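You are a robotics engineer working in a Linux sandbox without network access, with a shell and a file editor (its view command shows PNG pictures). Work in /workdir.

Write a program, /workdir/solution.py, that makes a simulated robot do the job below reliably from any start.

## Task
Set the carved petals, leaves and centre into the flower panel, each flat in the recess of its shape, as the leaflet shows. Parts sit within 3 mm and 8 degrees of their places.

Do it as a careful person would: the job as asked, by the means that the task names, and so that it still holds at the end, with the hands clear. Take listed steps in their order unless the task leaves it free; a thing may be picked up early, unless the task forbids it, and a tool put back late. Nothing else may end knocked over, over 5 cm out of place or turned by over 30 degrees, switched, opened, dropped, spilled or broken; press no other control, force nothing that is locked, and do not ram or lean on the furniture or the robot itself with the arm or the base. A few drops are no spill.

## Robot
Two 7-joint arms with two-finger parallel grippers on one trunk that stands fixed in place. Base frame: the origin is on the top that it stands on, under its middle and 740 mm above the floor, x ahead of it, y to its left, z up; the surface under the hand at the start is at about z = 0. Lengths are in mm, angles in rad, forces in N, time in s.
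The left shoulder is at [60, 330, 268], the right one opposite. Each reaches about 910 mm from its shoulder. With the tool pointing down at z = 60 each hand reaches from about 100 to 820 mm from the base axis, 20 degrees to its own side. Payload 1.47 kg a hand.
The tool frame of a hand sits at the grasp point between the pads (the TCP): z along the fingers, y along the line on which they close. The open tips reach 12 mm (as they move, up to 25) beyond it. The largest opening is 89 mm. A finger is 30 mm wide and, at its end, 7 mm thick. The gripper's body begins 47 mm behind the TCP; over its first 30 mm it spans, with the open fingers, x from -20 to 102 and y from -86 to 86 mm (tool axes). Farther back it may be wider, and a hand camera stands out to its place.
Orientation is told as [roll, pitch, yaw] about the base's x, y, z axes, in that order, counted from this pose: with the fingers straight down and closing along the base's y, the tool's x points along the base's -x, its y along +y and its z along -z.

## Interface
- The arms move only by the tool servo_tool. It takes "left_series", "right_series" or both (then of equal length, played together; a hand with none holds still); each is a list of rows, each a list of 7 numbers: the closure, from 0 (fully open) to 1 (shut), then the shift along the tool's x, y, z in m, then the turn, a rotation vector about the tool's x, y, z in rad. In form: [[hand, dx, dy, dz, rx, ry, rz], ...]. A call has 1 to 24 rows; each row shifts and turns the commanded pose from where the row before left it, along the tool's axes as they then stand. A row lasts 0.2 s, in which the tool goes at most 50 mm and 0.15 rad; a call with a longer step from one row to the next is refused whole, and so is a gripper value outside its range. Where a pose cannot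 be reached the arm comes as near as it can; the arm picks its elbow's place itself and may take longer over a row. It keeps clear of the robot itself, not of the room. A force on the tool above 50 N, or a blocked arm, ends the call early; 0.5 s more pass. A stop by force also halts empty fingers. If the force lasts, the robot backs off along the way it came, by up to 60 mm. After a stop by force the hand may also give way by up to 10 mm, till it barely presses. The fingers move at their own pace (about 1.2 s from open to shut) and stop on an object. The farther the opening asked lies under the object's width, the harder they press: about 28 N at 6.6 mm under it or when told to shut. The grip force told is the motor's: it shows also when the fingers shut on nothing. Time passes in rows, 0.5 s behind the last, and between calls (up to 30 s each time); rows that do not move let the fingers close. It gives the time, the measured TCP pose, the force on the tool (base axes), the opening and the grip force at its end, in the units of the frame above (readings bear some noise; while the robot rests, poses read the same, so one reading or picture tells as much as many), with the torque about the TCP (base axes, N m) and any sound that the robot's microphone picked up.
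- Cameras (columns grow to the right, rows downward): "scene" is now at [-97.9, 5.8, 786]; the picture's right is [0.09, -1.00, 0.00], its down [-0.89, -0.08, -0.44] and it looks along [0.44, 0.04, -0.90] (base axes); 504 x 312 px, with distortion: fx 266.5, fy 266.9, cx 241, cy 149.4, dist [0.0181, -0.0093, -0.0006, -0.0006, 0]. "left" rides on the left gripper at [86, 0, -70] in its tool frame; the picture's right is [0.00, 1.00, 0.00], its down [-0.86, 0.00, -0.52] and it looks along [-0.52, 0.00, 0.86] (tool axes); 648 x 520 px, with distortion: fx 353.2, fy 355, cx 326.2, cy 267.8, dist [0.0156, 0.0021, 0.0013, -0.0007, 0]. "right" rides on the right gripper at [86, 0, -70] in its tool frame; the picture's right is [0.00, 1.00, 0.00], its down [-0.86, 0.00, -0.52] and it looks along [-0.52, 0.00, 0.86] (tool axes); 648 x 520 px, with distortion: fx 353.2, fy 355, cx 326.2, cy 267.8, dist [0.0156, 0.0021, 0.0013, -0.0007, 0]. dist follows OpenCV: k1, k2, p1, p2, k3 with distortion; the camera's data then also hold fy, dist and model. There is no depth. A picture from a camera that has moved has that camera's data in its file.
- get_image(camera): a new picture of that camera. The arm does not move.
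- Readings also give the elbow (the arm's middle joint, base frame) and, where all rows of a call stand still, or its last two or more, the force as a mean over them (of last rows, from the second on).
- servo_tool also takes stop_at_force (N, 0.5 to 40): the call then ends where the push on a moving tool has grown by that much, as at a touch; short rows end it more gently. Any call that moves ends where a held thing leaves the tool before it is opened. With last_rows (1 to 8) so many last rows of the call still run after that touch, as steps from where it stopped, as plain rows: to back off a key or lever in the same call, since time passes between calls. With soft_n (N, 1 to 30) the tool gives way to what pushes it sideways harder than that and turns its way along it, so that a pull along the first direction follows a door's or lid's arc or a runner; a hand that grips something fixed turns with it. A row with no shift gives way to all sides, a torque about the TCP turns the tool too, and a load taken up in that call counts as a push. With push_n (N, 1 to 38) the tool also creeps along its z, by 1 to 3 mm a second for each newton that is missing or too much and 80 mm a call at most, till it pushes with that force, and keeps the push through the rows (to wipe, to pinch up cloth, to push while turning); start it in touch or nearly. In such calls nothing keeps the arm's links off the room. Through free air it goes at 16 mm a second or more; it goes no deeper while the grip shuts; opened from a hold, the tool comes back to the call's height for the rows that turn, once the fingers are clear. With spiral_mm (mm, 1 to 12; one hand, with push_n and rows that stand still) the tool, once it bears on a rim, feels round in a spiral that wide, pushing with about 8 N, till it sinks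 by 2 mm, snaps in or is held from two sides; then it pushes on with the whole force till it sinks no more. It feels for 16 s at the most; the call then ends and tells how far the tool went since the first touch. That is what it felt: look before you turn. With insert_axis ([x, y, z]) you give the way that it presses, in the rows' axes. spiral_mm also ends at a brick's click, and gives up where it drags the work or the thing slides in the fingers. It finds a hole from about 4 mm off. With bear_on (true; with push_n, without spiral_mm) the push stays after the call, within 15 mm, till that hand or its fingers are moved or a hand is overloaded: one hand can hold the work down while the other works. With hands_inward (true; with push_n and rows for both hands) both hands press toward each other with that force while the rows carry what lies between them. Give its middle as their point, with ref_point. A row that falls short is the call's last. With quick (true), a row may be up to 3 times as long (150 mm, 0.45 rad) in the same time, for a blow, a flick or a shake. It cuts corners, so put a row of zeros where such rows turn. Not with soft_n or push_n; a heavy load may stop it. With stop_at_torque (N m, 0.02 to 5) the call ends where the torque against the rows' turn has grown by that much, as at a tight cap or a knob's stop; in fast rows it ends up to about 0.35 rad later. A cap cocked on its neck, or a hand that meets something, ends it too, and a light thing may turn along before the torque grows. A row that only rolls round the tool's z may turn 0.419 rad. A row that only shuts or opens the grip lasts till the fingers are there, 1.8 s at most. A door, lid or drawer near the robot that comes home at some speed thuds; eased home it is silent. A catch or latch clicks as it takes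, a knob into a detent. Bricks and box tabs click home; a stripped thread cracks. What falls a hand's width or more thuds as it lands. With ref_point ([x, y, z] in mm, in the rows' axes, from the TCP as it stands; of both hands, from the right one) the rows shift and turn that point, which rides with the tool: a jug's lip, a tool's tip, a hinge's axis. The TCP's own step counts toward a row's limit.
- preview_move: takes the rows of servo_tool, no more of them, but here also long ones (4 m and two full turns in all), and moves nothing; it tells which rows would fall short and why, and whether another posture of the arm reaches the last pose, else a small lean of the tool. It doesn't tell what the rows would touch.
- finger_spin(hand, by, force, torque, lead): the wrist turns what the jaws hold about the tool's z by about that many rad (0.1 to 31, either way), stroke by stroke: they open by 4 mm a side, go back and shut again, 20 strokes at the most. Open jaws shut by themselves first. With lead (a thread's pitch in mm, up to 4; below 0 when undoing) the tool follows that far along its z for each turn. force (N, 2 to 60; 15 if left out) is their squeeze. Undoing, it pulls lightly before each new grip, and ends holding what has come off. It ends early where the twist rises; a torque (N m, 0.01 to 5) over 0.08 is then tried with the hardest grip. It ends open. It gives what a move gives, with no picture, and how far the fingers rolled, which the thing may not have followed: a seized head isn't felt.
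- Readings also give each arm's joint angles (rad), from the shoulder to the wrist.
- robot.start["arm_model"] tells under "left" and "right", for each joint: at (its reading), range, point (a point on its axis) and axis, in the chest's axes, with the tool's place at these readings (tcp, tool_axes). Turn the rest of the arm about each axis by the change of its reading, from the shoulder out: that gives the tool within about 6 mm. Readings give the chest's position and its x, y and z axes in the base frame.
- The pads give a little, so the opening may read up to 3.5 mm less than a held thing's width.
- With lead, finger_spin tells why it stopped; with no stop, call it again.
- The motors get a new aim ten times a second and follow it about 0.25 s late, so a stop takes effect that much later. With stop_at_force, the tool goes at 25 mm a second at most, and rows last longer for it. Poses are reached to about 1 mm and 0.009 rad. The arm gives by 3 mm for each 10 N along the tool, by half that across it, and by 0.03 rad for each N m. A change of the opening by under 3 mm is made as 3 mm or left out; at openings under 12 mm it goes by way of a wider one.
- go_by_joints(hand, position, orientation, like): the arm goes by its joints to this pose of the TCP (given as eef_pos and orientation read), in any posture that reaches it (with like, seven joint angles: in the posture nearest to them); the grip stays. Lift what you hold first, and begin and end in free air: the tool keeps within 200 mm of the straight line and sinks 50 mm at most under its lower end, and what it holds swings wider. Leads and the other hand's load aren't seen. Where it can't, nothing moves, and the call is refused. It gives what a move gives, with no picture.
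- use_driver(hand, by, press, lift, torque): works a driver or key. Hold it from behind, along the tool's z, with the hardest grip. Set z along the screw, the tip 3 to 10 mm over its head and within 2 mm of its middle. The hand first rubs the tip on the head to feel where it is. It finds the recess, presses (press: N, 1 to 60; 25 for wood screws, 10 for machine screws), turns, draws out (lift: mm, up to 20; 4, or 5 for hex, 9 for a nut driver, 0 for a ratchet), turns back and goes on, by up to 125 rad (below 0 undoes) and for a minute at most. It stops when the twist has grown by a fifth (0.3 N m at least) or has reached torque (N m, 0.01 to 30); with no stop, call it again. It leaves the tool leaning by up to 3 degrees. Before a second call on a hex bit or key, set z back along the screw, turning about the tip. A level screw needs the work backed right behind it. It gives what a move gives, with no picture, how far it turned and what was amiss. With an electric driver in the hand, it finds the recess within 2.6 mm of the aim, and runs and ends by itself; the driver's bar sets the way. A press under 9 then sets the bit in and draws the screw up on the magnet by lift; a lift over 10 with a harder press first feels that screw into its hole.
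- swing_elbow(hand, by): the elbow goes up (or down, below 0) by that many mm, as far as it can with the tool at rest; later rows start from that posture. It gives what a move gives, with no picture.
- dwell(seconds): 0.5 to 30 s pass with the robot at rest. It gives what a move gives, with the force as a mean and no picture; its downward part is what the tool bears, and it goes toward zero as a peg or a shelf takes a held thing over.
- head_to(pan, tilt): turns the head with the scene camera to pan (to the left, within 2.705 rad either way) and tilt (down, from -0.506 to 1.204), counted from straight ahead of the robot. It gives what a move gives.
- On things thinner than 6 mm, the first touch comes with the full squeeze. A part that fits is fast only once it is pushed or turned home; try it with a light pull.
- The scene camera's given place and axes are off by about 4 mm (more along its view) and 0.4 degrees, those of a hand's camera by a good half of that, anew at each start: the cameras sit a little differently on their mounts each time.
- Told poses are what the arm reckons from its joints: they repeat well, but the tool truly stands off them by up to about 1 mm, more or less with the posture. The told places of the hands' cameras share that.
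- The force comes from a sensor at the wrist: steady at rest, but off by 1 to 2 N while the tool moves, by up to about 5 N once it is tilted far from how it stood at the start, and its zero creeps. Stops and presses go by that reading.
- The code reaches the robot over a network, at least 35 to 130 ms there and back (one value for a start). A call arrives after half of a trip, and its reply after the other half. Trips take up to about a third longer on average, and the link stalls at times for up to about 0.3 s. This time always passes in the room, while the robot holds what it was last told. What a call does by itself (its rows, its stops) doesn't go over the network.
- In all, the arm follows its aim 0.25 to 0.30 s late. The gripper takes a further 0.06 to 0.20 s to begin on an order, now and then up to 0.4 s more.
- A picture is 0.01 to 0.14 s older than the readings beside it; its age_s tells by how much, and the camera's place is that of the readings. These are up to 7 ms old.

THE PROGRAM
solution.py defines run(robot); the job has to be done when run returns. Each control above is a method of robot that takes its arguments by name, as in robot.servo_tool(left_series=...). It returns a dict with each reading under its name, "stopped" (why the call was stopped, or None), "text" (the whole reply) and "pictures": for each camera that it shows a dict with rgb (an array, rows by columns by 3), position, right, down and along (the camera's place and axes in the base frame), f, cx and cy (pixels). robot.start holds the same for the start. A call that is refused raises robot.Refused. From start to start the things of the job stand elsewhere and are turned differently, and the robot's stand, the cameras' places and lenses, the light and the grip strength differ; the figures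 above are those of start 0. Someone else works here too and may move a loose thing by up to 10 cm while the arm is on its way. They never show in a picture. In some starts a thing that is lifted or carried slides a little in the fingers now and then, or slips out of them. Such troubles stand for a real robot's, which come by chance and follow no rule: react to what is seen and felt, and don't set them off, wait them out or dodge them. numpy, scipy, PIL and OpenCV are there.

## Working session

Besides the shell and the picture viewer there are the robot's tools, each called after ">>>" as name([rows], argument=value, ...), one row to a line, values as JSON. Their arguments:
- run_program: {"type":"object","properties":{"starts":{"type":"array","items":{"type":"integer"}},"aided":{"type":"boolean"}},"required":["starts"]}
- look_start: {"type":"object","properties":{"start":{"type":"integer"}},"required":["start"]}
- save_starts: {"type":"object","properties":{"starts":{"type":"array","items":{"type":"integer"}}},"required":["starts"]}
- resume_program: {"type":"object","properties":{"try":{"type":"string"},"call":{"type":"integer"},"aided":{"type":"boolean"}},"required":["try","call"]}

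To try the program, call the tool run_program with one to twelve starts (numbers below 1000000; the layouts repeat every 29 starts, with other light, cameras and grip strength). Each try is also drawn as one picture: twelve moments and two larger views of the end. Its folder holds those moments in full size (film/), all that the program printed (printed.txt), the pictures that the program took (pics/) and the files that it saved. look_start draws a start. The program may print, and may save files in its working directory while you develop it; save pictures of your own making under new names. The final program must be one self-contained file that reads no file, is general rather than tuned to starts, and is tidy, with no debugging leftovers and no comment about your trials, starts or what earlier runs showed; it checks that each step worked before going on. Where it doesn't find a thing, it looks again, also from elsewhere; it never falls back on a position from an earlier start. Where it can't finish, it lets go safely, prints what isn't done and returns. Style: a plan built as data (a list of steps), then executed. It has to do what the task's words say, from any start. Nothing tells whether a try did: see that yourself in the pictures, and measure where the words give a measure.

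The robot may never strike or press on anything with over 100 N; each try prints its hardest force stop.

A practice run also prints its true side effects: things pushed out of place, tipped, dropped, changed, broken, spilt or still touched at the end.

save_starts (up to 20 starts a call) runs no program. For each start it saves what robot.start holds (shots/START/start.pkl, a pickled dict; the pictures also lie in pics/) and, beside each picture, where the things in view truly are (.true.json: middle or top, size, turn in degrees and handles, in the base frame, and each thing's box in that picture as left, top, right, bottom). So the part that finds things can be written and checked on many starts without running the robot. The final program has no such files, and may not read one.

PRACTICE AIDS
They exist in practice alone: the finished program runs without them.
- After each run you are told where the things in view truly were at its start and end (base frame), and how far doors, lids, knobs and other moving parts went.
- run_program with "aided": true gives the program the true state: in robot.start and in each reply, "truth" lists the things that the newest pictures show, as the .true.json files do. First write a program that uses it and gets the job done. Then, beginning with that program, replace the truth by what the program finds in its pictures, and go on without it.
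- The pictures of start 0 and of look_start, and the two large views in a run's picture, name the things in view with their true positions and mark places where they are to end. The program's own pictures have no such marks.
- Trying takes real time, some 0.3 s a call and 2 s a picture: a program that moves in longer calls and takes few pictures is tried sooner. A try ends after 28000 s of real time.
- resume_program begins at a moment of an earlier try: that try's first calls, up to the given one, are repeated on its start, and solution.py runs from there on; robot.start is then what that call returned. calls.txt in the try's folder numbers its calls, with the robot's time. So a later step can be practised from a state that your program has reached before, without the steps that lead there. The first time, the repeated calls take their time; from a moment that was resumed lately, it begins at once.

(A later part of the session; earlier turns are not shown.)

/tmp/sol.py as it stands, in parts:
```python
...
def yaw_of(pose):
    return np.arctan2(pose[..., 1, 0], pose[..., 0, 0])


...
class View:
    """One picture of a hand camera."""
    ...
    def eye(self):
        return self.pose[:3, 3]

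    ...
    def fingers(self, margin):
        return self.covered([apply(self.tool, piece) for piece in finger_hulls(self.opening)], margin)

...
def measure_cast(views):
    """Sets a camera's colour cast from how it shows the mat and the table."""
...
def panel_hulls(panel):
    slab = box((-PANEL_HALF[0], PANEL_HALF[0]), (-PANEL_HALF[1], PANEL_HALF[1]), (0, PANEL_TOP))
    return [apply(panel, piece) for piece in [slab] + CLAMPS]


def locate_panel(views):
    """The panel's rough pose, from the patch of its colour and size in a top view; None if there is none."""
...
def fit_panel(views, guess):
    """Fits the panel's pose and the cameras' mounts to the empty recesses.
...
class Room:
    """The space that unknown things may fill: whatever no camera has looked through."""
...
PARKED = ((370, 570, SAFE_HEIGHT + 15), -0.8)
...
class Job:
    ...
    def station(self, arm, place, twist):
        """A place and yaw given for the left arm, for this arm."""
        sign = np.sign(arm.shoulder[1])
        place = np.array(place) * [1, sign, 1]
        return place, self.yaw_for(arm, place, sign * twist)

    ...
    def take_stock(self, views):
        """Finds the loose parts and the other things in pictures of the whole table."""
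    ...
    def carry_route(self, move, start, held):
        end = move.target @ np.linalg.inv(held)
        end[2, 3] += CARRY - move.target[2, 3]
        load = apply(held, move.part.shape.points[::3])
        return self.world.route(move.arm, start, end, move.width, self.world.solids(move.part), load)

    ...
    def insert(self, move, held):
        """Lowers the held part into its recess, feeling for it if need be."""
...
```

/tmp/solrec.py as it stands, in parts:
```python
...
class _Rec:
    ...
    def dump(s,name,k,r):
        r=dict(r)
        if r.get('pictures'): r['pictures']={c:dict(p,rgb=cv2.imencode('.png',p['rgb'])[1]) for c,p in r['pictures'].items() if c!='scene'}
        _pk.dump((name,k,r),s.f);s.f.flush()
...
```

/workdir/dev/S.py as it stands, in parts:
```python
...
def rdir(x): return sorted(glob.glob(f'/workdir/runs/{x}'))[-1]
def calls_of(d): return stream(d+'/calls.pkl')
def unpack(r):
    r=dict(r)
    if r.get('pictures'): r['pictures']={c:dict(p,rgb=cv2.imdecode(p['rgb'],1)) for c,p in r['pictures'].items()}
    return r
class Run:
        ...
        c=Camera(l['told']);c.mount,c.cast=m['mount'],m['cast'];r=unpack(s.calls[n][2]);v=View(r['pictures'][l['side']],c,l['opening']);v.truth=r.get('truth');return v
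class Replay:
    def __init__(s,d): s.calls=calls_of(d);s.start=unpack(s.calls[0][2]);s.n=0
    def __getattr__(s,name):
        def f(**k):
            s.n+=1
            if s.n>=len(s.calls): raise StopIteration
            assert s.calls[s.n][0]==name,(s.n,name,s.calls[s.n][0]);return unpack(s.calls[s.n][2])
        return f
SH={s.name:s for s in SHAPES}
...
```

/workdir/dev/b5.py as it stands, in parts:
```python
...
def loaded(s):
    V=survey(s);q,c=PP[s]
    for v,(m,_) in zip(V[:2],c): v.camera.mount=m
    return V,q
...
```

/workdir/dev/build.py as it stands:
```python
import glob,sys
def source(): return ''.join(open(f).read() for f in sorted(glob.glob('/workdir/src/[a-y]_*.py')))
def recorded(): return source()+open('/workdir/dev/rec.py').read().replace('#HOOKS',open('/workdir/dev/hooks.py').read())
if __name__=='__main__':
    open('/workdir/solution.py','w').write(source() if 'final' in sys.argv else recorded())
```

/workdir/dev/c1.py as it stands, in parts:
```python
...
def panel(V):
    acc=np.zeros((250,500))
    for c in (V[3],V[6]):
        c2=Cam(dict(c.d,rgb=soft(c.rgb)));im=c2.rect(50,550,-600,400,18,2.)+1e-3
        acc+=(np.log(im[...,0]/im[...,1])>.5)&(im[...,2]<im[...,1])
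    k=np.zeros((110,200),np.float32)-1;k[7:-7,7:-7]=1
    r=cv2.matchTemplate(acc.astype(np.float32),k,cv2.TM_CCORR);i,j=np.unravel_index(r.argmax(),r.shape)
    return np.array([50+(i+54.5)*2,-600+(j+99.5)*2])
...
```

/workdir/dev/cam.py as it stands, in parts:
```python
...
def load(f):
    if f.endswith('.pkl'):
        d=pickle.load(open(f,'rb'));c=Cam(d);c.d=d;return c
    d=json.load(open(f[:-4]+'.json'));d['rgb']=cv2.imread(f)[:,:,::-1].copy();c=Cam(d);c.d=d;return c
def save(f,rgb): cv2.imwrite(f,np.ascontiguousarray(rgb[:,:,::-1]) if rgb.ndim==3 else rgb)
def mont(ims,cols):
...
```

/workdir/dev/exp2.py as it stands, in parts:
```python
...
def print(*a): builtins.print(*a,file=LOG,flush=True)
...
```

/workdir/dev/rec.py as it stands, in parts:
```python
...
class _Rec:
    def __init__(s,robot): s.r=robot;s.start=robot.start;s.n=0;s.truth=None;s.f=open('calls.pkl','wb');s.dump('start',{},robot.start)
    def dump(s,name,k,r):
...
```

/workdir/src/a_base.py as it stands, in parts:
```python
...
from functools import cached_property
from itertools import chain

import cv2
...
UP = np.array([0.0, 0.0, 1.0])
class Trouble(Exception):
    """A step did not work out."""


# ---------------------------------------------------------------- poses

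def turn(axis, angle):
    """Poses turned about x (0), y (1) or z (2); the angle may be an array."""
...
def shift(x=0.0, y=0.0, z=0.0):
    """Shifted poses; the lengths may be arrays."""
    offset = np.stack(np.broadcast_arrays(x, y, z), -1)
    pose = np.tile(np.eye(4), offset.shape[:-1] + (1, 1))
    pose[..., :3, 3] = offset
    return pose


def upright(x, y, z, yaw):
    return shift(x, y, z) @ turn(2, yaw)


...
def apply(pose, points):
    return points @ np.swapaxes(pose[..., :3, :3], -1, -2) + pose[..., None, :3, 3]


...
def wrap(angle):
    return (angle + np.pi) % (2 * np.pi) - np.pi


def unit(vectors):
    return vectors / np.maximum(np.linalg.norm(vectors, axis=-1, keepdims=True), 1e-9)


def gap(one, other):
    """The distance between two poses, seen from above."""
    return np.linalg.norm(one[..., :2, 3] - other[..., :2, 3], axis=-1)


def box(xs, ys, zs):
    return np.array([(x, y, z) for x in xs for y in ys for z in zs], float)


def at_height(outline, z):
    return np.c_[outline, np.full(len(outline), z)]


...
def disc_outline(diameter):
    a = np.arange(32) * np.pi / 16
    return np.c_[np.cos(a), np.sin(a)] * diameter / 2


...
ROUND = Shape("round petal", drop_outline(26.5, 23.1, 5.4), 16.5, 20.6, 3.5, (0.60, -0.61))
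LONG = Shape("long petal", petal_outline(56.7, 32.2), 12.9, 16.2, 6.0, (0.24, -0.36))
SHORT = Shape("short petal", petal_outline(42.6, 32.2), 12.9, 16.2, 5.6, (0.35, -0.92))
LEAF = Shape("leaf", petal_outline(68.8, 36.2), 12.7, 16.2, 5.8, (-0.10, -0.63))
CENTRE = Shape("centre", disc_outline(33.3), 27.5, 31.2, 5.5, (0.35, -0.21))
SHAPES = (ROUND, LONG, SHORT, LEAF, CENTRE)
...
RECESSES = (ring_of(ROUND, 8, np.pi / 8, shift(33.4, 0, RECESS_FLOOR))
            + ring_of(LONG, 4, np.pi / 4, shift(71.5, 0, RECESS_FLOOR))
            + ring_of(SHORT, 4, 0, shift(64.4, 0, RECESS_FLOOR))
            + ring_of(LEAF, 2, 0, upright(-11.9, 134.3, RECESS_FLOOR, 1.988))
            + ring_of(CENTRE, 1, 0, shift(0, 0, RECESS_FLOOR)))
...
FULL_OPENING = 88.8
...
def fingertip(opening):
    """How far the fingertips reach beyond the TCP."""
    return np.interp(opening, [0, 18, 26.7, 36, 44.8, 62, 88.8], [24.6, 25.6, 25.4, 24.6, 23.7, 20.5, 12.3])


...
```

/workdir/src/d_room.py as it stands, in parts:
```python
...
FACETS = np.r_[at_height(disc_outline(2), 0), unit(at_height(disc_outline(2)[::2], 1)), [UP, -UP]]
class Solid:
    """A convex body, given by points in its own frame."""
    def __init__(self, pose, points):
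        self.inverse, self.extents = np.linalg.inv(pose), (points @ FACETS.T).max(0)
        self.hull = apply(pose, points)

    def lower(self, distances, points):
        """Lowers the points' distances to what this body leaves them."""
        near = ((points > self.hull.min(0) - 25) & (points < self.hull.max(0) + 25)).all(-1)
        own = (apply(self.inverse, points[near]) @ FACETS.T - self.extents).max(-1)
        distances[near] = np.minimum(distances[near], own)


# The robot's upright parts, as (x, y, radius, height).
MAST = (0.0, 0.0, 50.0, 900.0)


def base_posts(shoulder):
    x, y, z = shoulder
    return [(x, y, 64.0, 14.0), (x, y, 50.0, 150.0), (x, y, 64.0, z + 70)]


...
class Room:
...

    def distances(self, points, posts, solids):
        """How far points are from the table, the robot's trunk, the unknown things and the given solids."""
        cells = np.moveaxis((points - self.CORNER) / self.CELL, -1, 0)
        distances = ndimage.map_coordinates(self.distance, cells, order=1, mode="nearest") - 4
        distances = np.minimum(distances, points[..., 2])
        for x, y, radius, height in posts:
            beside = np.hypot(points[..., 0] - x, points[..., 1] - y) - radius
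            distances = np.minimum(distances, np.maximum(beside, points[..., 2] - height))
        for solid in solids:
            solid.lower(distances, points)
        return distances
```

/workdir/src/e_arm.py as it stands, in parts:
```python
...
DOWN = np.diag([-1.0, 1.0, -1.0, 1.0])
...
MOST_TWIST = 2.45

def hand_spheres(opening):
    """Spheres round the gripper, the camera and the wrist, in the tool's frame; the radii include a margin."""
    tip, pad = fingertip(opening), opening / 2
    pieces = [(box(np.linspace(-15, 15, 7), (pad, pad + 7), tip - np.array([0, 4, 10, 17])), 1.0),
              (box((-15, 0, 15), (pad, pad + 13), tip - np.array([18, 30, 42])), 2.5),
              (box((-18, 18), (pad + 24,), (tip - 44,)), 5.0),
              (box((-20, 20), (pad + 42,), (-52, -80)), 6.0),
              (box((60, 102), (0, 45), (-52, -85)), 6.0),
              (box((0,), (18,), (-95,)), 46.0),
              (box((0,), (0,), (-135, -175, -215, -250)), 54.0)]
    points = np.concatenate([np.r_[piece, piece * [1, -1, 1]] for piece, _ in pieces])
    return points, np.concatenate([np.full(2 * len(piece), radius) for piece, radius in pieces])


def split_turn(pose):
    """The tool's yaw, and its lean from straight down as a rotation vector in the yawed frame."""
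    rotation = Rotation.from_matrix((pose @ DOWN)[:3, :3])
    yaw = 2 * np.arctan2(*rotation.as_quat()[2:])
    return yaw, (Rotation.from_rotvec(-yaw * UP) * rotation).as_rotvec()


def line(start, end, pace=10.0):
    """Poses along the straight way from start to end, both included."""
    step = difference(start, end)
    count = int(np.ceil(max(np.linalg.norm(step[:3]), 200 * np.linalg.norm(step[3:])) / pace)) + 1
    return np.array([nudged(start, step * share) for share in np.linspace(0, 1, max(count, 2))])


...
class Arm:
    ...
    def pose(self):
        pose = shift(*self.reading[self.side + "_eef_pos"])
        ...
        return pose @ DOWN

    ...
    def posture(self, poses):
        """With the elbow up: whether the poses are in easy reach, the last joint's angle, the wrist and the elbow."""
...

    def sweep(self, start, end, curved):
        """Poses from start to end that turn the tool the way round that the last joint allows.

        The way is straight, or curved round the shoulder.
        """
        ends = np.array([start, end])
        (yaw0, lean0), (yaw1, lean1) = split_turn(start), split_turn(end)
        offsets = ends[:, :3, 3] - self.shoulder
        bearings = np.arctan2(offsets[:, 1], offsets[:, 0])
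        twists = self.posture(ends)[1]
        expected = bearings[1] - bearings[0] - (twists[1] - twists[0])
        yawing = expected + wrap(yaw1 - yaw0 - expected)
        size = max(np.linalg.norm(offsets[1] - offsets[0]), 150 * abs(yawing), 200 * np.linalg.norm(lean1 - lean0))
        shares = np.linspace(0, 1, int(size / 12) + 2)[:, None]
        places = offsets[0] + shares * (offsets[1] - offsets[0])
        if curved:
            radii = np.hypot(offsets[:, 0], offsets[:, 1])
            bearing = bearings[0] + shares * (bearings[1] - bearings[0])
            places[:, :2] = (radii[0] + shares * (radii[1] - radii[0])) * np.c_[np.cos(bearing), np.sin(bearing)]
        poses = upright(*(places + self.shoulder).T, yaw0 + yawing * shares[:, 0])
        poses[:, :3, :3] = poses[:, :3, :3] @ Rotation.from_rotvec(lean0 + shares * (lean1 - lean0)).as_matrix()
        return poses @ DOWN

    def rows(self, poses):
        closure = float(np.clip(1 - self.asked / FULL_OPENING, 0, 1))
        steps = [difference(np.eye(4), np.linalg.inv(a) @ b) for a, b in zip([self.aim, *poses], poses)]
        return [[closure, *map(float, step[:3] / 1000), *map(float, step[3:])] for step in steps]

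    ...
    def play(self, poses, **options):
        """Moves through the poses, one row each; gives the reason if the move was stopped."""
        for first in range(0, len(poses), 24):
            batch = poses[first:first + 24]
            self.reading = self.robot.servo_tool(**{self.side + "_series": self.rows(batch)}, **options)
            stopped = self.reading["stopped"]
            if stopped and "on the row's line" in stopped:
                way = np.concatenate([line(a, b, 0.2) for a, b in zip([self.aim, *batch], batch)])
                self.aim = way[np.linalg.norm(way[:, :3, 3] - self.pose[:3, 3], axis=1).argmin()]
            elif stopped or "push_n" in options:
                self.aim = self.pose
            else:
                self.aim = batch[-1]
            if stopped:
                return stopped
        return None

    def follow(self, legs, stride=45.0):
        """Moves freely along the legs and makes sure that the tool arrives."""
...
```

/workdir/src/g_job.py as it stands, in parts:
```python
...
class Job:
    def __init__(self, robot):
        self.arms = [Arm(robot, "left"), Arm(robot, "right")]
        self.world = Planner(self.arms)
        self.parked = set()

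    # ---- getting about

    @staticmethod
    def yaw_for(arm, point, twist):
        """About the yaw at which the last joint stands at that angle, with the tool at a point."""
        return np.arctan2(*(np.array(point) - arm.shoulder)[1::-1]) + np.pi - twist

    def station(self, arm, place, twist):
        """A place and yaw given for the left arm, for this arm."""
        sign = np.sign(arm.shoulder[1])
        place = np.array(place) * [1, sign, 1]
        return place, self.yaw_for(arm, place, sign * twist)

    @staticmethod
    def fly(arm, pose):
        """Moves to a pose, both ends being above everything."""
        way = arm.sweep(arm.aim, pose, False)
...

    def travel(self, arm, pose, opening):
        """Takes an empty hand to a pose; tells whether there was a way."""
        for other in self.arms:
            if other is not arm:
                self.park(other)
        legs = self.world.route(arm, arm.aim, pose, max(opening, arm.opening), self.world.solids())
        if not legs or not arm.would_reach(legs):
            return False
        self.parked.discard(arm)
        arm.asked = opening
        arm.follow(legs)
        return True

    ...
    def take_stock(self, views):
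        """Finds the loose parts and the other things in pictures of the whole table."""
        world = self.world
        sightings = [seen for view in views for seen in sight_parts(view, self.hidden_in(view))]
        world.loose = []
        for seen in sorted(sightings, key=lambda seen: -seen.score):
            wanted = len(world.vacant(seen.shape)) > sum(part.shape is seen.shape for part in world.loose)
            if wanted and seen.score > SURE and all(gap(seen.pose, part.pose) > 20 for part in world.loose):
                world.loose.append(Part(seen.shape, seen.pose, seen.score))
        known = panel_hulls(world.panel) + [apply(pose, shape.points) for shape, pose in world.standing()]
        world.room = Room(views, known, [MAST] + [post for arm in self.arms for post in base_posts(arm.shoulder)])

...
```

View /workdir/start0/pics/000_scene.png

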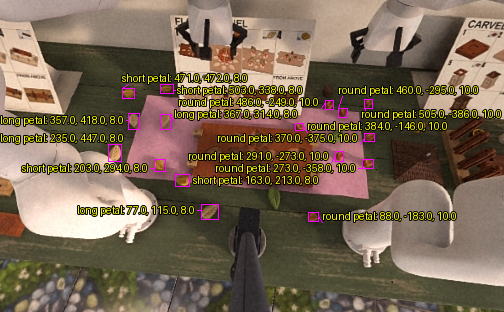

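View /workdir/runs/012_start0/film.png

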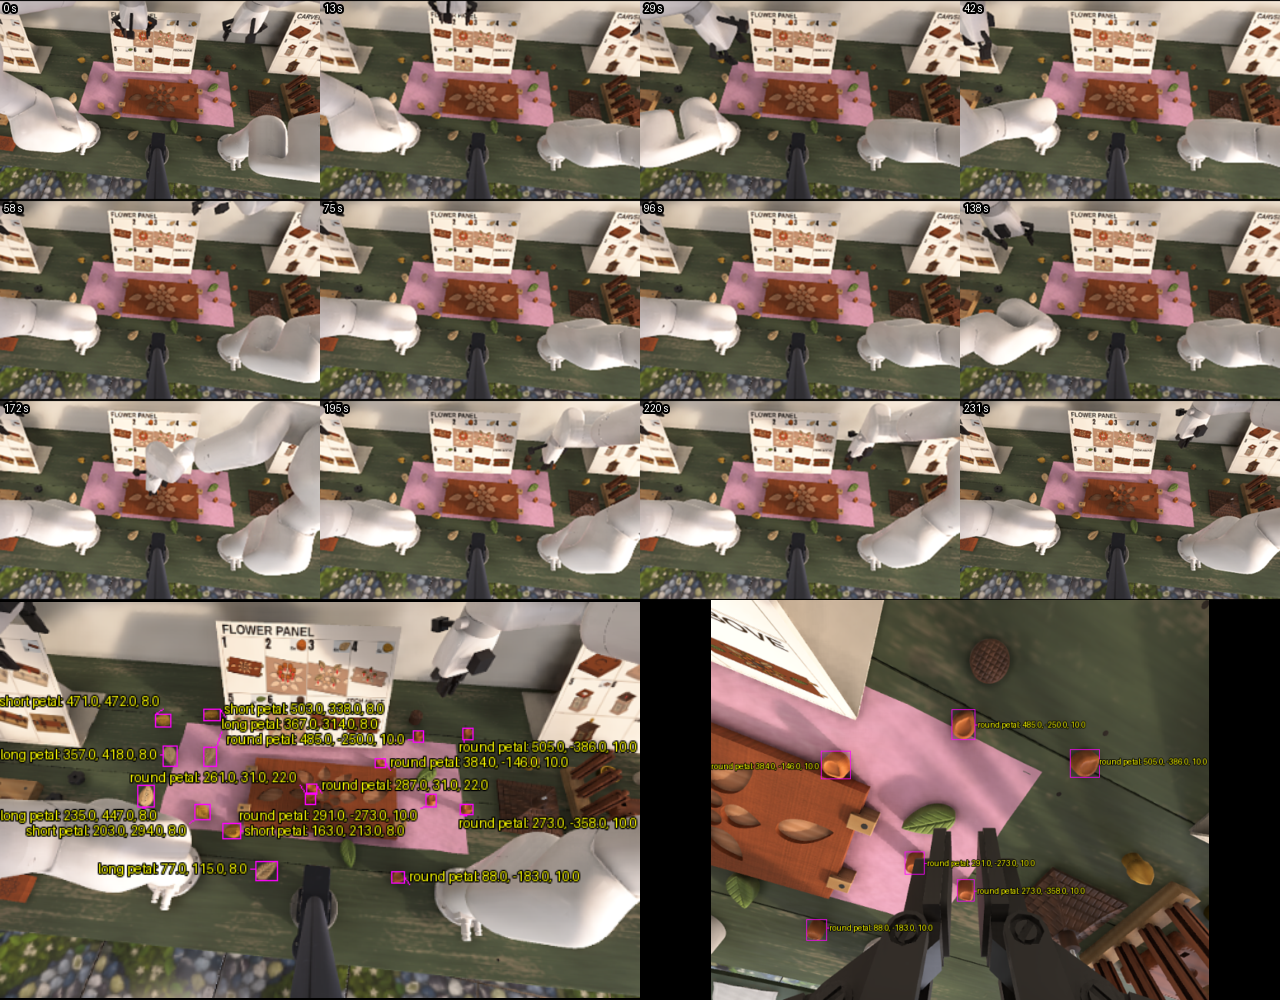

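```bash
cd /workdir && python - <<'E'
import sys;sys.path.insert(0,'dev')
from S import *
R=Run('012*')
for n in range(96,103):
    name,k,r=R.calls[n]
    print(n,name,{a:(np.array(b).round(3).tolist() if 'series' in a and len(b)<3 else len(b) if 'series' in a else b) for a,b in k.items()})
    if name=='servo_tool': print('    ',r['clock'],r['right_eef_pos'],r['right_force'],r['right_gripper_width'],r['right_grasp_force'],r['stopped'])
print(R.calls[102][2]['text'])
print([ (n,c[2]['text'][:400]) for n,c in enumerate(R.calls) if c[0]=='preview_move'][:2])
print(R.calls[0][2].keys())
E
```

```text
Traceback (most recent call last):
  File "<stdin>", line 3, in <module>
  File "/workdir/dev/S.py", line 45, in __init__
    s.dir=rdir(x);s.calls=calls_of(s.dir);s.notes=stream(s.dir+'/notes.pkl');s.looks={n['n']:n for n in s.notes if n['kind']=='look'}
                                                  ~~~~~~^^^^^^^^^^^^^^^^^^^^
  File "/workdir/dev/S.py", line 33, in stream
    with open(f,'rb') as h:
         ~~~~^^^^^^^^
FileNotFoundError: [Errno 2] No such file or directory: '/workdir/runs/012_start0/notes.pkl'
```

```bash
cd /workdir && python - <<'E'
import sys;sys.path.insert(0,'dev')
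from S import *
C=calls_of(rdir('012*'))
for n in range(96,103):
    name,k,r=C[n]
    print(n,name,{a:(np.array(b).round(3).tolist() if 'series' in a and len(b)<3 else len(b) if 'series' in a else b) for a,b in k.items()})
    if name=='servo_tool': print('    ',r['clock'],r['right_eef_pos'],r['right_force'],r['right_gripper_width'],r['right_grasp_force'],r['stopped'])
print(C[102][2]['text'])
print(np.array(C[102][1]['right_series']).round(3))
print([ (n,c[2]['text'][:400]) for n,c in enumerate(C) if c[0]=='preview_move'][:2])
print(C[0][2].keys())
E
```

```text
96 servo_tool {'right_series': [[0.538, -0.0, 0.0, 0.0, -0.001, 0.001, -0.008]]}
     223.7 [475.2, -253.9, 99.7] [0.2, -0.7, 0.4] 41.2 0.1 None
97 servo_tool {'right_series': 3}
     224.9 [475.1, -253.8, 56.7] [-0.4, -0.1, 0.2] 41.2 0.1 None
98 servo_tool {'right_series': 6, 'stop_at_force': 6}
     226.7 [475.3, -253.5, 34.6] [0.1, -0.6, 0.7] 41.2 0.0 None
99 servo_tool {'right_series': [[0.876, 0.0, 0.0, 0.0, 0.0, 0.0, -0.0]]}
     228.1 [475.3, -253.5, 34.5] [0.0, -0.5, 0.7] 22.8 28.2 None
100 servo_tool {'right_series': 3}
     229.2 [475.4, -254.7, 82.7] [0.1, -0.5, 0.1] 22.8 27.6 None
101 get_image {'camera': 'right'}
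102 servo_tool {'right_series': 24}
     231.1 [475.3, -253.5, 218.5] [0.3, -0.7, 0.2] 11.2 0.1 stopped in row 6 (right hand): the held thing left the tool; the commanded pose is now the measured one
clock: 231.1
left_eef_pos: [369.2, 570.5, 345.3]
left_orientation: [-0.002, -0.002, -1.681]
left_force: [0.2, -0.3, 0.2]
left_torque: [0.04, 0.02, -0.01]
left_gripper_width: 88.8
left_grasp_force: 0.0
left_joint angles: [0.215, -0.405, -0.703, 1.993, -0.258, 1.471, 1.04]
left_elbow: [-9.8, 380.0, 552.9]
right_eef_pos: [475.3, -253.5, 218.5]
right_orientation: [-0.002, 0.002, -2.683]
right_force: [0.3, -0.7, 0.2]
right_torque: [0.1, 0.06, -0.01]
right_gripper_width: 11.2
right_grasp_force: 0.1
right_joint angles: [0.756, -0.173, -0.548, 2.229, -0.101, 1.061, -0.195]
right_elbow: [74.1, -354.0, 564.1]
right joints allow a turn about the tool's z of: [3.316, -3.491]
chest position: [-0.1, 0.1, 268.1]
chest axes: [[1.0, 0.0, 0.0], [0.0, 1.0, 0.0], [0.0, 0.0, 1.0]]
head pan, tilt: [0.094, 1.117]
heard: thud
stopped in row 6 (right hand): the held thing left the tool; the commanded pose is now the measured one
[[ 0.88  0.   -0.   -0.01  0.    0.   -0.  ]
 [ 0.88  0.   -0.   -0.03  0.    0.   -0.  ]
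 [ 0.88  0.   -0.   -0.03  0.    0.   -0.  ]
 [ 0.88  0.   -0.   -0.03  0.    0.   -0.  ]
 [ 0.88  0.   -0.   -0.03  0.    0.   -0.  ]
 [ 0.88  0.   -0.   -0.03  0.    0.   -0.  ]
 [ 0.88  0.   -0.   -0.03  0.    0.   -0.  ]
 [ 0.88  0.   -0.   -0.01  0.    0.   -0.  ]
 [ 0.88 -0.   -0.01  0.    0.   -0.    0.01]
 [ 0.88 -0.01 -0.03  0.    0.   -0.    0.03]
 [ 0.88 -0.01 -0.03  0.    0.   -0.    0.03]
 [ 0.88 -0.01 -0.03  0.    0.   -0.    0.03]
 [ 0.88 -0.01 -0.03  0.    0.   -0.    0.03]
 [ 0.88 -0.01 -0.03  0.    0.   -0.    0.03]
 [ 0.88 -0.01 -0.03  0.    0.   -0.    0.03]
 [ 0.88 -0.01 -0.03  0.    0.   -0.    0.03]
 [ 0.88 -0.01 -0.03  0.    0.   -0.    0.03]
 [ 0.88 -0.01 -0.02  0.    0.   -0.    0.03]
 [ 0.88 -0.01 -0.02  0.    0.   -0.    0.03]
 [ 0.88 -0.01 -0.02  0.    0.   -0.    0.03]
 [ 0.88 -0.02 -0.02  0.    0.   -0.    0.03]
 [ 0.88 -0.01 -0.01  0.    0.   -0.    0.01]
 [ 0.88  0.    0.    0.01 -0.   -0.    0.  ]
 [ 0.88  0.    0.    0.03  0.    0.   -0.  ]]
[(33, 'every row is in reach'), (37, 'every row is in reach')]
dict_keys(['stopped', 'text', 'clock', 'left_eef_pos', 'left_orientation', 'left_force', 'left_torque', 'left_gripper_width', 'left_grasp_force', 'left_joint angles', 'left_elbow', 'right_eef_pos', 'right_orientation', 'right_force', 'right_torque', 'right_gripper_width', 'right_grasp_force', 'right_joint angles', 'right_elbow', 'chest position', 'chest axes', 'head pan, tilt', 'truth', 'pictures', 'arm_model'])
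```

```bash
cd /workdir && ls pics shots/0 shots/0/pics runs/002_start1 runs/002_start1/*; nproc; free -m
```

```text
pics:

runs/002_start1:
pics

runs/002_start1/pics:
000_left.json
000_left.png
000_right.json
000_right.png
000_scene.json
000_scene.png

shots/0:
pics
start.pkl

shots/0/pics:
000_left.json
000_left.png
000_left.true.json
000_right.json
000_right.png
000_right.true.json
000_scene.json
000_scene.png
000_scene.true.json
2
               total        used        free      shared  buff/cache   available
Mem:            3984         367        3484          13         353        3617
Swap:              0           0           0
```

```bash
cd /workdir && python - <<'E'
import re
def sub(f,a,b):
    s=open(f).read();assert s.count(a)==1,(f,a[:50],s.count(a));open(f,'w').write(s.replace(a,b))
sub('src/a_base.py','''    """A step did not work out."""
''','''    """A step did not work out."""


class Dropped(Trouble):
    """The held part has left the fingers."""
''')
sub('src/a_base.py','from itertools import chain\n','from itertools import chain, islice, product\n')
# room: faster distances
sub('src/d_room.py','''        self.hull = apply(pose, points)

    def lower(self, distances, points):
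        """Lowers the points' distances to what this body leaves them."""
        near = ((points > self.hull.min(0) - 25) & (points < self.hull.max(0) + 25)).all(-1)
        own = (apply(self.inverse, points[near]) @ FACETS.T - self.extents).max(-1)
        distances[near] = np.minimum(distances[near], own)
''','''        hull = apply(pose, points)
        self.low, self.high = hull.min(0), hull.max(0)

    def lower(self, spare, points, radii):
        """Lowers the room that spheres have to spare to what this body leaves them, if that is little."""
        near = np.arange(len(points))
        for axis in (1, 0, 2):
            values, margins = points[near, axis], radii[near] + 15
            near = near[(values > self.low[axis] - margins) & (values < self.high[axis] + margins)]
        if len(near):
            own = (apply(self.inverse, points[near]) @ FACETS.T - self.extents).max(-1)
            spare[near] = np.minimum(spare[near], own - radii[near])
''')
s=open('src/d_room.py').read()
i=s.index('    def distances(self')
open('src/d_room.py','w').write(s[:i]+'''    def spare(self, points, radii, posts, solids):
        """How far spheres stay from the table, the robot's trunk, the unknown things and the given solids."""
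        radii = np.broadcast_to(radii, points.shape[:-1])
        cells = np.moveaxis((points - self.CORNER) / self.CELL, -1, 0)
        distances = ndimage.map_coordinates(self.distance, cells, order=1, mode="nearest") - 4
        distances = np.minimum(distances, points[..., 2])
        for x, y, radius, height in posts:
            beside = np.sqrt((points[..., 0] - x) ** 2 + (points[..., 1] - y) ** 2) - radius
            distances = np.minimum(distances, np.maximum(beside, points[..., 2] - height))
        spare = distances - radii
        low = points[..., 2] - radii < max(solid.high[2] for solid in solids) + 15
        points, radii, least = points[low], radii[low], spare[low]
        for solid in solids:
            solid.lower(least, points, radii)
        spare[low] = least
        return spare
''')
# arm
s=open('src/e_arm.py').read()
i=s.index('def hand_spheres');j=s.index('def split_turn')
s=s[:i]+'''def hand_spheres():
    """Spheres round the gripper, the camera and the wrist, in the tool's frame.

    Gives their places, how these shift with the pads and with the fingertips, and radii that include a margin.
    """
    pieces = [(box(np.linspace(-15, 15, 7), (0, 7), (0, -4, -10, -17)), 1, 1, 1.0),
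              (box((-15, 0, 15), (0, 13), (-18, -30, -42)), 1, 1, 2.5),
              (box((-18, 18), (24,), (-44,)), 1, 1, 5.0),
              (box((-20, 20), (42,), (-52, -80)), 1, 0, 6.0),
              (box((60, 102), (0, 45), (-52, -85)), 0, 0, 6.0),
              (box((0,), (18,), (-95,)), 0, 0, 46.0),
              (box((0,), (0,), (-135, -175, -215, -250)), 0, 0, 54.0)]
    spheres = [(point * [1, side, 1], [0, side * pad, 0], [0, 0, tip], radius)
               for points, pad, tip, radius in pieces for point in points for side in (1, -1)]
    return [np.array(column) for column in zip(*spheres)]


HAND, WITH_PAD, WITH_TIP, HAND_RADII = hand_spheres()


'''+s[j:]
i=s.index('    def sweep(');j=s.index('    def rows(')
s=s[:i]+'''    def sweep(self, start, end, bulge=0.0, haste=0.0):
        """Poses from start to end that turn the tool the way round that the last joint allows.

        The way bulges to its left by so many mm. With haste (from -1 to 1) the tool turns late or early.
        """
        ends = np.array([start, end])
        (yaw0, lean0), (yaw1, lean1) = split_turn(start), split_turn(end)
        offsets = ends[:, :3, 3] - self.shoulder
        bearings = np.arctan2(offsets[:, 1], offsets[:, 0])
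        twists = self.posture(ends)[1]
        expected = bearings[1] - bearings[0] - (twists[1] - twists[0])
        yawing = expected + wrap(yaw1 - yaw0 - expected)
        way = offsets[1] - offsets[0]
        size = max(np.linalg.norm(way) + abs(bulge), 150 * abs(yawing), 200 * np.linalg.norm(lean1 - lean0))
        shares = np.linspace(0, 1, int(size * (1 + abs(haste) / 2) / 12) + 2)[:, None]
        hump = shares * (1 - shares)
        places = start[:3, 3] + shares * way + 4 * hump * bulge * unit(np.cross(UP, way))
        turned = shares + haste * hump
        poses = upright(*places.T, yaw0 + yawing * turned[:, 0])
        poses[:, :3, :3] = poses[:, :3, :3] @ Rotation.from_rotvec(lean0 + turned * (lean1 - lean0)).as_matrix()
        return poses @ DOWN

'''+s[j:]
open('src/e_arm.py','w').write(s)
sub('src/e_arm.py','''            self.reading = self.robot.servo_tool(**{self.side + "_series": self.rows(batch)}, **options)
            stopped = self.reading["stopped"]
''','''            try:
                self.reading = self.robot.servo_tool(**{self.side + "_series": self.rows(batch)}, **options)
            except self.robot.Refused as refusal:
                raise Trouble(f"a move of the {self.side} hand was refused: {refusal}") from refusal
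            stopped = self.reading["stopped"]
''')
sub('src/e_arm.py','''            if stopped:
                return stopped
        return None
''','''            if stopped and "left the tool" in stopped:
                raise Dropped(f"a part slipped out of the {self.side} hand")
            if stopped:
                return stopped
        return None
''')
sub('dev/rec.py',"s.r=robot;","s.r=robot;s.Refused=robot.Refused;")
sub('dev/S.py',"class Replay:\n","class Replay:\n    Refused=KeyError\n")
E
cat > src/f_plan.py <<'E'


# ---------------------------------------------------------------- choosing grips and ways

HOVER, CARRY = 65.0, 46.0
WIDE, NARROW = 18.0, 7.0
BULGES = (0, 60, -60, 130, -130, 210, -210)

# Grips as arrays: the tool's pose in the part's frame, the part's width between the pads, and a cost.
Grips = namedtuple("Grips", "poses widths costs")
# The opening is that with which the hand comes; without a recess, the target is a place on the table.
Move = namedtuple("Move", "arm part grip width opening target recess")


@dataclass(eq=False)
class Part:
    shape: Shape
    pose: np.ndarray
    failures: int = 0


def solid_of(shape, pose):
    return Solid(pose, shape.points * [1, 1, 1 + 1 / shape.height])


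def some(grips, chosen):
    return Grips(*(column[chosen] for column in grips))


def grips_for(shape, heights, most_skew):
    """Grips on a part's wall, the cheapest first.

    They differ in the closing direction, the lean about it, the place along the fingers' ends and
    the height. The skew is the angle between the closing direction and the line through both contacts.
    """
    leans, alongs, levels = box(np.radians([0, 10, -10, 20, -20, 30, -27, 42, 55]), (0, 5, -5, 9, -9, 13, -13), heights).T
    leans, alongs, levels = (column[abs(alongs + 5 * np.sign(leans)) <= 10] for column in (leans, alongs, levels))
    found = []
    for closing in np.arange(24) * np.pi / 12:
        outline = shape.outline @ turn(2, closing)[:2, :2]
        near, far = (outline[side * outline[:, 1] > (side * outline[:, 1]).max() - 0.15].mean(0) for side in (1, -1))
        width, skew = np.ptp(outline[:, 1]), abs(np.arctan((near[0] - far[0]) / (near[1] - far[1])))
        if skew > most_skew or width > FULL_OPENING - WIDE:
            continue
        middle = (near[0] + far[0]) / 2, (outline[:, 1].max() + outline[:, 1].min()) / 2
        poses = turn(2, closing) @ shift(*middle, levels) @ turn(1, leans) @ DOWN @ shift(-alongs, 0, -fingertip(width))
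        costs = (3 * skew + 1.5 * abs(leans) + (alongs / 12) ** 2 * np.cos(2 * leans) + 0.25 * (levels - heights[0])
                 + 0.06 * (width - np.ptp(shape.outline[:, 1])))
        found.append((poses, np.full(len(costs), width), costs))
    grips = Grips(*map(np.concatenate, zip(*found)))
    return some(grips, np.argsort(grips.costs, kind="stable"))


def cheapest_first(grips, options_with):
    """The moves from options_with(grips), a list of costs and moves; dearer grips are weighed only when needed."""
    waiting, first, count = [], 0, 60
    while first < len(grips.costs):
        waiting = sorted(waiting + options_with(some(grips, slice(first, first + count))), key=lambda option: option[0])
        first, count = first + count, 2 * count
        while waiting and (first >= len(grips.costs) or waiting[0][0] < grips.costs[first] + 1.2):
            yield waiting.pop(0)[1]


GRIP_HEIGHTS = {ROUND: (8.5, 11.0), LONG: (8.0, 9.5), SHORT: (8.0, 9.5), LEAF: (8.0, 9.5), CENTRE: (23.0,)}


class Planner:
    """Knows where everything is, and finds grips and ways that keep clear of it."""

    def __init__(self, arms):
        self.arms = arms
        self.panel = self.room = None
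        self.loose, self.seated = [], set()
        self.exact = {shape: grips_for(shape, GRIP_HEIGHTS[shape], 0.25) for shape in SHAPES}
        self.rough = {shape: grips_for(shape, shape.shoulder - np.array([8.0, 5.0]), 0.75) for shape in SHAPES}

    def seat(self, recess):
        return self.panel @ RECESSES[recess].pose

    def vacant(self, shape):
        return [i for i, recess in enumerate(RECESSES) if recess.shape is shape and i not in self.seated]

    def standing(self, without=None):
        """Shapes and poses of all parts, loose or set."""
        return ([(part.shape, part.pose) for part in self.loose if part is not without]
                + [(RECESSES[i].shape, self.seat(i)) for i in self.seated])

    def solids(self, without=None):
        return ([Solid(self.panel, hull) for hull in panel_hulls(np.eye(4))]
                + [solid_of(*part) for part in self.standing(without)])

    def posts(self, arm):
        other = next(other for other in self.arms if other is not arm)
        return [MAST, *base_posts(arm.shoulder), *base_posts(other.shoulder), (*other.shoulder[:2], 70.0, 700.0)]

    def clearance(self, arm, poses, openings, solids, load=np.zeros((0, 3)), most_twist=MOST_TWIST):
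        """The room to spare round the arm at each pose; far below 0 where the pose is out of easy reach.

        The load is a held part's points in the tool's frame.
        """
        easy, twist, wrist, elbow = arm.posture(poses)
        easy &= abs(twist) < most_twist
        spare = np.full(len(poses), -99.0)
        if easy.any():
            openings = np.broadcast_to(openings, len(poses))[easy, None, None]
            hand = HAND + openings / 2 * WITH_PAD + fingertip(openings) * WITH_TIP
            forearm = wrist[easy, None] + (elbow - wrist)[easy, None] * np.linspace(0, 1, 6)[:, None]
            points = np.concatenate([apply(poses[easy], hand), apply(poses[easy], load), forearm], 1)
            radii = np.r_[HAND_RADII, np.zeros(len(load)), np.full(6, 62.0)]
            spare[easy] = self.room.spare(points, radii, self.posts(arm), solids).min(1)
        return spare

    def standing_cost(self, arm, poses, widths, spread, solids):
        """What it costs to come down to each pose and to work the fingers there; infinite where it cannot be."""
        spare = np.full(len(poses), 30.0)
        for height, extra in ((0, spread), (0, 0), (12, spread), (HOVER / 2, spread), (HOVER, spread)):
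            left = np.flatnonzero(spare > 0)
            if len(left):
                spare[left] = np.minimum(spare[left], self.clearance(
                    arm, shift(z=height) @ poses[left], widths[left] + extra, solids))
        twist = arm.posture(poses)[1]
        return np.where(spare > 0, 1.2 / (1 + np.maximum(spare, 0)) + (twist / MOST_TWIST) ** 4, np.inf)

    def pick_costs(self, arm, part, grips):
        """For each grip, the cost of taking the part with it and the opening to come with."""
        solids, poses = self.solids(part), part.pose @ grips.poses
        costs = self.standing_cost(arm, poses, grips.widths, WIDE, solids)
        tight = ~np.isfinite(costs)
        costs[tight] = 1 + self.standing_cost(arm, poses[tight], grips.widths[tight], NARROW, solids)
        return costs + grips.costs + 2 * part.failures, grips.widths + np.where(tight, NARROW, WIDE)

    def targets(self, shape):
        """The recesses to be filled next and the part's poses in them; the ring of round petals grows at its ends."""
        vacant = self.vacant(shape)
        if shape is ROUND:
            vacant = [i for i in vacant if {(i + 1) % 8, (i - 1) % 8} & self.seated] or vacant
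        return [(i, self.seat(i) @ turn(2, k * np.pi / 2)) for i in vacant for k in range(4 if shape is CENTRE else 1)]

    def direct_moves(self, parts):
        """Moves that take one of the parts (all of one kind) straight to a recess, the cheapest first."""
        targets, solids = self.targets(parts[0].shape), self.solids(parts[0] if len(parts) == 1 else None)

        def options_with(grips):
            options = []
            for arm in self.arms:
                places = np.array([self.standing_cost(arm, seat @ grips.poses, grips.widths, NARROW, solids)
                                   for _, seat in targets])
                usable = np.isfinite(places).any(0)
                fitting, places = some(grips, usable), places[:, usable]
                for part in parts if usable.any() else []:
                    costs, openings = self.pick_costs(arm, part, fitting)
                    totals = costs + places + np.linalg.norm(arm.aim[:3, 3] - part.pose[:3, 3]) / 600
                    for t, g in zip(*np.unravel_index(np.argsort(totals, axis=None)[:4], totals.shape)):
                        options.append((totals[t, g], Move(arm, part, fitting.poses[g], fitting.widths[g],
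                                                           openings[g], targets[t][1], targets[t][0])))
            return [option for option in options if np.isfinite(option[0])]

        return cheapest_first(self.exact[parts[0].shape], options_with)

    def free_spots(self, part):
        """Places on the table with ample room for a part, the nearest to the panel first."""
        spots = apply(self.panel, box(np.arange(-180, 181, 15), np.arange(-420, 421, 15), (10,)))
        solids, ring = self.solids(part), at_height(disc_outline(2)[::2], 0)
        room = np.zeros(len(spots))
        for radius in (0, 20, 35, 50, 60):
            clear = self.room.spare(spots[:, None] + radius * ring, 7, self.posts(self.arms[0]), solids).min(1) > 0
            room = np.where(clear & (room >= radius - 20), radius + 1, room)
        reach = np.min([np.linalg.norm(spots - arm.shoulder, axis=1) for arm in self.arms], 0)
        costs = np.linalg.norm(spots - self.panel[:3, 3], axis=1) - 6 * room + 2 * np.maximum(400 - reach, 0)
        chosen = []
        for spot in spots[[i for i in np.argsort(costs) if room[i] > 35]]:
            if all(np.linalg.norm(spot - other) > 60 for other in chosen):
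                chosen.append(spot)
        return [shift(x, y) for x, y, _ in chosen[:8]]

    def leads_on(self, part, pose):
        """Whether the part could go straight to a recess if it stood in that pose."""
        former, part.pose = part.pose, pose
        onward = next(self.direct_moves([part]), None)
        part.pose = former
        return onward is not None

    def staging_moves(self, parts):
        """Moves that put one of the parts down elsewhere, from where it can go straight to a recess."""

        def options_with(grips):
            options = []
            for part, arm in product(parts, self.arms):
                costs, openings = self.pick_costs(arm, part, grips)
                options += [(costs[g], Move(arm, part, grips.poses[g], grips.widths[g], openings[g], None, None))
                            for g in np.argsort(costs)[:3] if np.isfinite(costs[g])]
            return options

        for move in islice(cheapest_first(self.rough[parts[0].shape], options_with), 8):
            for spot in self.free_spots(move.part):
                targets = spot @ turn(2, np.arange(8) * np.pi / 4)
                costs = self.standing_cost(move.arm, targets @ move.grip, np.full(8, move.width), WIDE,
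                                           self.solids(move.part))
                for target in targets[np.argsort(costs)[:np.isfinite(costs).sum()]]:
                    if self.leads_on(move.part, target):
                        yield move._replace(target=target)
                        break

    def route(self, arm, start, end, opening, solids, load=np.zeros((0, 3))):
        """Legs from one pose to another that keep clear of everything, as low as can be; None if there are none."""

        def spare_at(poses):
            return self.clearance(arm, poses, opening, solids, load, MOST_TWIST + 0.25)

        def is_free(poses):
            # Near its ends, a way may have as little room as they have.
            from_ends = np.linalg.norm(poses[:, None, :3, 3] - ends[:, :3, 3], axis=2)
            needed = np.clip((spare_at_ends - 1 + 0.15 * from_ends).min(1), -10, 10)
            return (spare_at(poses) > needed).all() and (abs(np.diff(arm.posture(poses)[1])) < 1).all()

        ends = np.array([start, end])
        spare_at_ends, distance = spare_at(ends), gap(start, end)
        for level in [None] + [level for level in ends[:, 2, 3].max() + [0, 40, 100, 180, 280] if level < 420]:
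            a, b = (pose if level is None else shift(z=level - pose[2, 3]) @ pose for pose in ends)
            up, down = line(start, a), line(b, end)
            if not (is_free(up) and is_free(down)):
                continue
            for haste, bulge in product((0, 1, -1), [bulge for bulge in BULGES if abs(bulge) <= distance]):
                across = arm.sweep(a, b, bulge, haste)
                if is_free(across[::4]) and is_free(across):
                    return [leg for leg in (up, across, down) if leg is across or abs(leg[0] - leg[-1]).max() > 1e-3]
        return None
E
python - <<'E'
s=open('/workdir/src/g_job.py').read()
i=s.index('    @staticmethod\n    def fly');j=s.index('    def travel')
s=s[:i]+'''    @staticmethod
    def fly(arm, pose):
        """Moves to a pose, both ends being above everything."""
        ways = [arm.sweep(arm.aim, pose, bulge) for bulge in BULGES]
        arm.follow([min(ways, key=lambda way: np.sum(~arm.posture(way)[0]))])

'''+s[j:]
s=s.replace("Part(seen.shape, seen.pose, seen.score)","Part(seen.shape, seen.pose)")
open('/workdir/src/g_job.py','w').write(s)
E
```

```text
(no output)
```

```bash
cd /workdir/dev && cat > b7.py <<'E'
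from S import *
from b5 import loaded
import os
A=pickle.load(open('/workdir/dev/sight.pkl','rb'))
def parts_of(s):
    P=[]
    for n,pose,sc,i in sorted(A[s],key=lambda x:-x[2]):
        if sc>.74 and all(gap(pose,q)>20 for _,q in P): P.append((SH[n],pose))
    return P
POSTS=[MAST]+base_posts((60,330,268))+base_posts((60,-330,268))
def top(room,P):
    H=(room.filled*(np.arange(35)*8+8)).max(2);im=cv2.applyColorMap((H*255/280).astype(np.uint8),cv2.COLORMAP_TURBO)[...,::-1].copy();im[H==0]=0
    im=cv2.resize(im,None,fx=1.5,fy=1.5,interpolation=0)
    for sh,p in P: cv2.circle(im,(int((p[1,3]+900)*.3),int((p[0,3]+120)*.3)),4,(255,255,255),-1)
    return im
def room_of(s):
    f=f'/tmp/room{s}.pkl';P=parts_of(s)
    if not os.path.exists(f):
        V,q=loaded(s);pickle.dump((q,Room(V,panel_hulls(q)+[apply(p,sh.points) for sh,p in P],POSTS)),open(f,'wb'))
    return (*pickle.load(open(f,'rb')),P)
E
cat > psim.py <<'E'
from b7 import *
class Fake:
    def __init__(s,n): s.start=pickle.load(open(f'/workdir/shots/{n}/start.pkl','rb'))
def setup(s):
    job=Job(Fake(s));w=job.world;w.panel,w.room,P=room_of(s);w.loose=[Part(sh,upright(*p[:2,3],0,yaw_of(p))) for sh,p in P]
    for a in job.arms: park(job,a)
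    return job
def park(job,a):
    place,yaw=job.station(a,*PARKED);a.aim=upright(*place,yaw)@DOWN
def sim(s,verbose=False):
    job=setup(s);w=job.world;msg=[];worst=0;t0=time.time()
    for k,rec in enumerate(RECESSES):
        for att in range(3):
            t=time.time();parts=[p for p in w.loose if p.shape is rec.shape];ok=False
            for m in chain(islice(w.direct_moves(parts),12),w.staging_moves(parts)) if parts else []:
                a=m.arm;hover=shift(z=HOVER)@m.part.pose@m.grip
                c=job.carry_route(m,shift(z=CARRY-HOVER)@hover,np.linalg.inv(m.grip))
                r=c and w.route(a,a.aim,hover,m.opening,w.solids())
                if r: ok=True;break
            worst=max(worst,time.time()-t)
            if not ok: msg.append('FAIL%d %s'%(k,[p.pose[:2,3].round() for p in parts]));w.seated.add(w.targets(rec.shape)[0][0]);break
            lean=np.degrees(split_turn(hover)[1][1]);rise=max(l[:,2,3].max() for l in c)-c[0][0,2,3]
            if verbose: print(k,a.side,m.part.pose[:2,3],m.recess,'lean %.0f w %.1f o %.0f rise %.0f'%(lean,m.width,m.opening,rise),'%.1fs'%(time.time()-t))
            if m.recess is None: msg.append('st%d(%d,%d)'%(k,*m.part.pose[:2,3]))
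            if abs(lean)>12 and k!=7: msg.append('L%d:%d'%(k,lean))
            if rise>5: msg.append('^%d:%d'%(k,rise))
            a.aim=c[-1][-1];park(job,[b for b in job.arms if b is not a][0])
            if m.recess is None: m.part.pose=m.target
            else: w.loose.remove(m.part);w.seated.add(m.recess);break
    print(s,'%.0fs/%.0f'%(time.time()-t0,worst),' '.join(msg),flush=True)
if __name__=='__main__':
    for s in sys.argv[1:]:
        if s!='v': sim(int(s),'v' in sys.argv)
E
export OMP_NUM_THREADS=1 OPENBLAS_NUM_THREADS=1; python psim.py 0 v
```

```text
0 right [ 501.29 -385.5 ] 5 lean 0 w 23.1 o 41 rise 0 0.4s
1 right [ 367.71 -375.61] 6 lean 0 w 26.5 o 44 rise 40 0.2s
2 right [ 458.6  -294.71] 4 lean 0 w 26.5 o 44 rise 0 0.2s
3 right [ 483.78 -247.92] 7 lean 0 w 26.5 o 44 rise 100 0.6s
4 left [ 287.51 -273.07] 3 lean 0 w 26.5 o 44 rise 0 0.5s
5 left [ 270.62 -359.29] 2 lean 10 w 26.2 o 44 rise 0 0.9s
6 left [ 381.42 -146.  ] 1 lean -20 w 25.2 o 43 rise 0 0.8s
8 left [354.74 418.88] 9 lean 0 w 32.2 o 50 rise 100 0.4s
9 left [364.32 313.53] 8 lean 0 w 33.2 o 51 rise 180 0.6s
10 left [ 73.37 112.64] None lean -20 w 32.2 o 50 rise 0 0.8s
10 left [106.54  60.  ] 10 lean -10 w 33.2 o 51 rise 0 0.3s
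11 left [231.55 449.73] None lean -27 w 32.2 o 50 rise 0 0.6s
11 left [106.54  60.  ] 11 lean -10 w 33.2 o 40 rise 0 0.3s
12 left [468.61 473.21] 15 lean 0 w 32.2 o 50 rise 100 1.0s
13 left [501.47 339.79] 14 lean 0 w 32.2 o 50 rise 100 2.8s
14 left [159.92 212.16] 13 lean -27 w 32.3 o 50 rise 0 1.1s
16 left [129.8  -71.01] 16 lean 0 w 36.2 o 54 rise 0 0.1s
17 right [ 357.3  -262.76] 17 lean 0 w 36.2 o 54 rise 0 0.1s
18 right [ 541.28 -245.47] 18 lean 0 w 33.3 o 51 rise 0 0.2s
0 61s/33 ^1:40 ^3:100 L6:-20 FAIL7 [array([  84., -183.])] ^8:100 ^9:180 st10(73,112) L10:-20 st11(231,449) L11:-27 ^12:100 ^13:100 L14:-27 FAIL15 [array([199., 296.])]
```

```bash
cd /workdir/dev && export OMP_NUM_THREADS=1 OPENBLAS_NUM_THREADS=1; cat > t1.py <<'E'
from b7 import *
C=calls_of(rdir('012*'))
import sol
job=Job(Replay(rdir('012*')))
V=[];cams={a.side:a.camera for a in job.arms}
for n,(name,k,r) in enumerate(C[:60]):
    if name=='get_image': V.append(View(unpack(r)['pictures'][k['camera']],cams[k['camera']],88.8))
for c in cams.values(): measure_cast([v for v in V[:8] if v.camera is c])
w=job.world;rough=locate_panel(V[:8]);above=[v for v in V[:8] if gap(v.pose,rough)<330]
w.panel,_=fit_panel(above,rough);w.panel,ag=fit_panel(above+V[8:14],w.panel);print(len(V),ag)
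job.take_stock(V[:14])
q,room,P=room_of(0)
ims=[top(room,P),top(w.room,[(p.shape,p.pose) for p in w.loose])]
save('o.png',mont([cv2.resize(i,None,fx=1.4,fy=1.4,interpolation=0) for i in ims],1))
E
python t1.py
```

```text
15 0.8276932629618131
```

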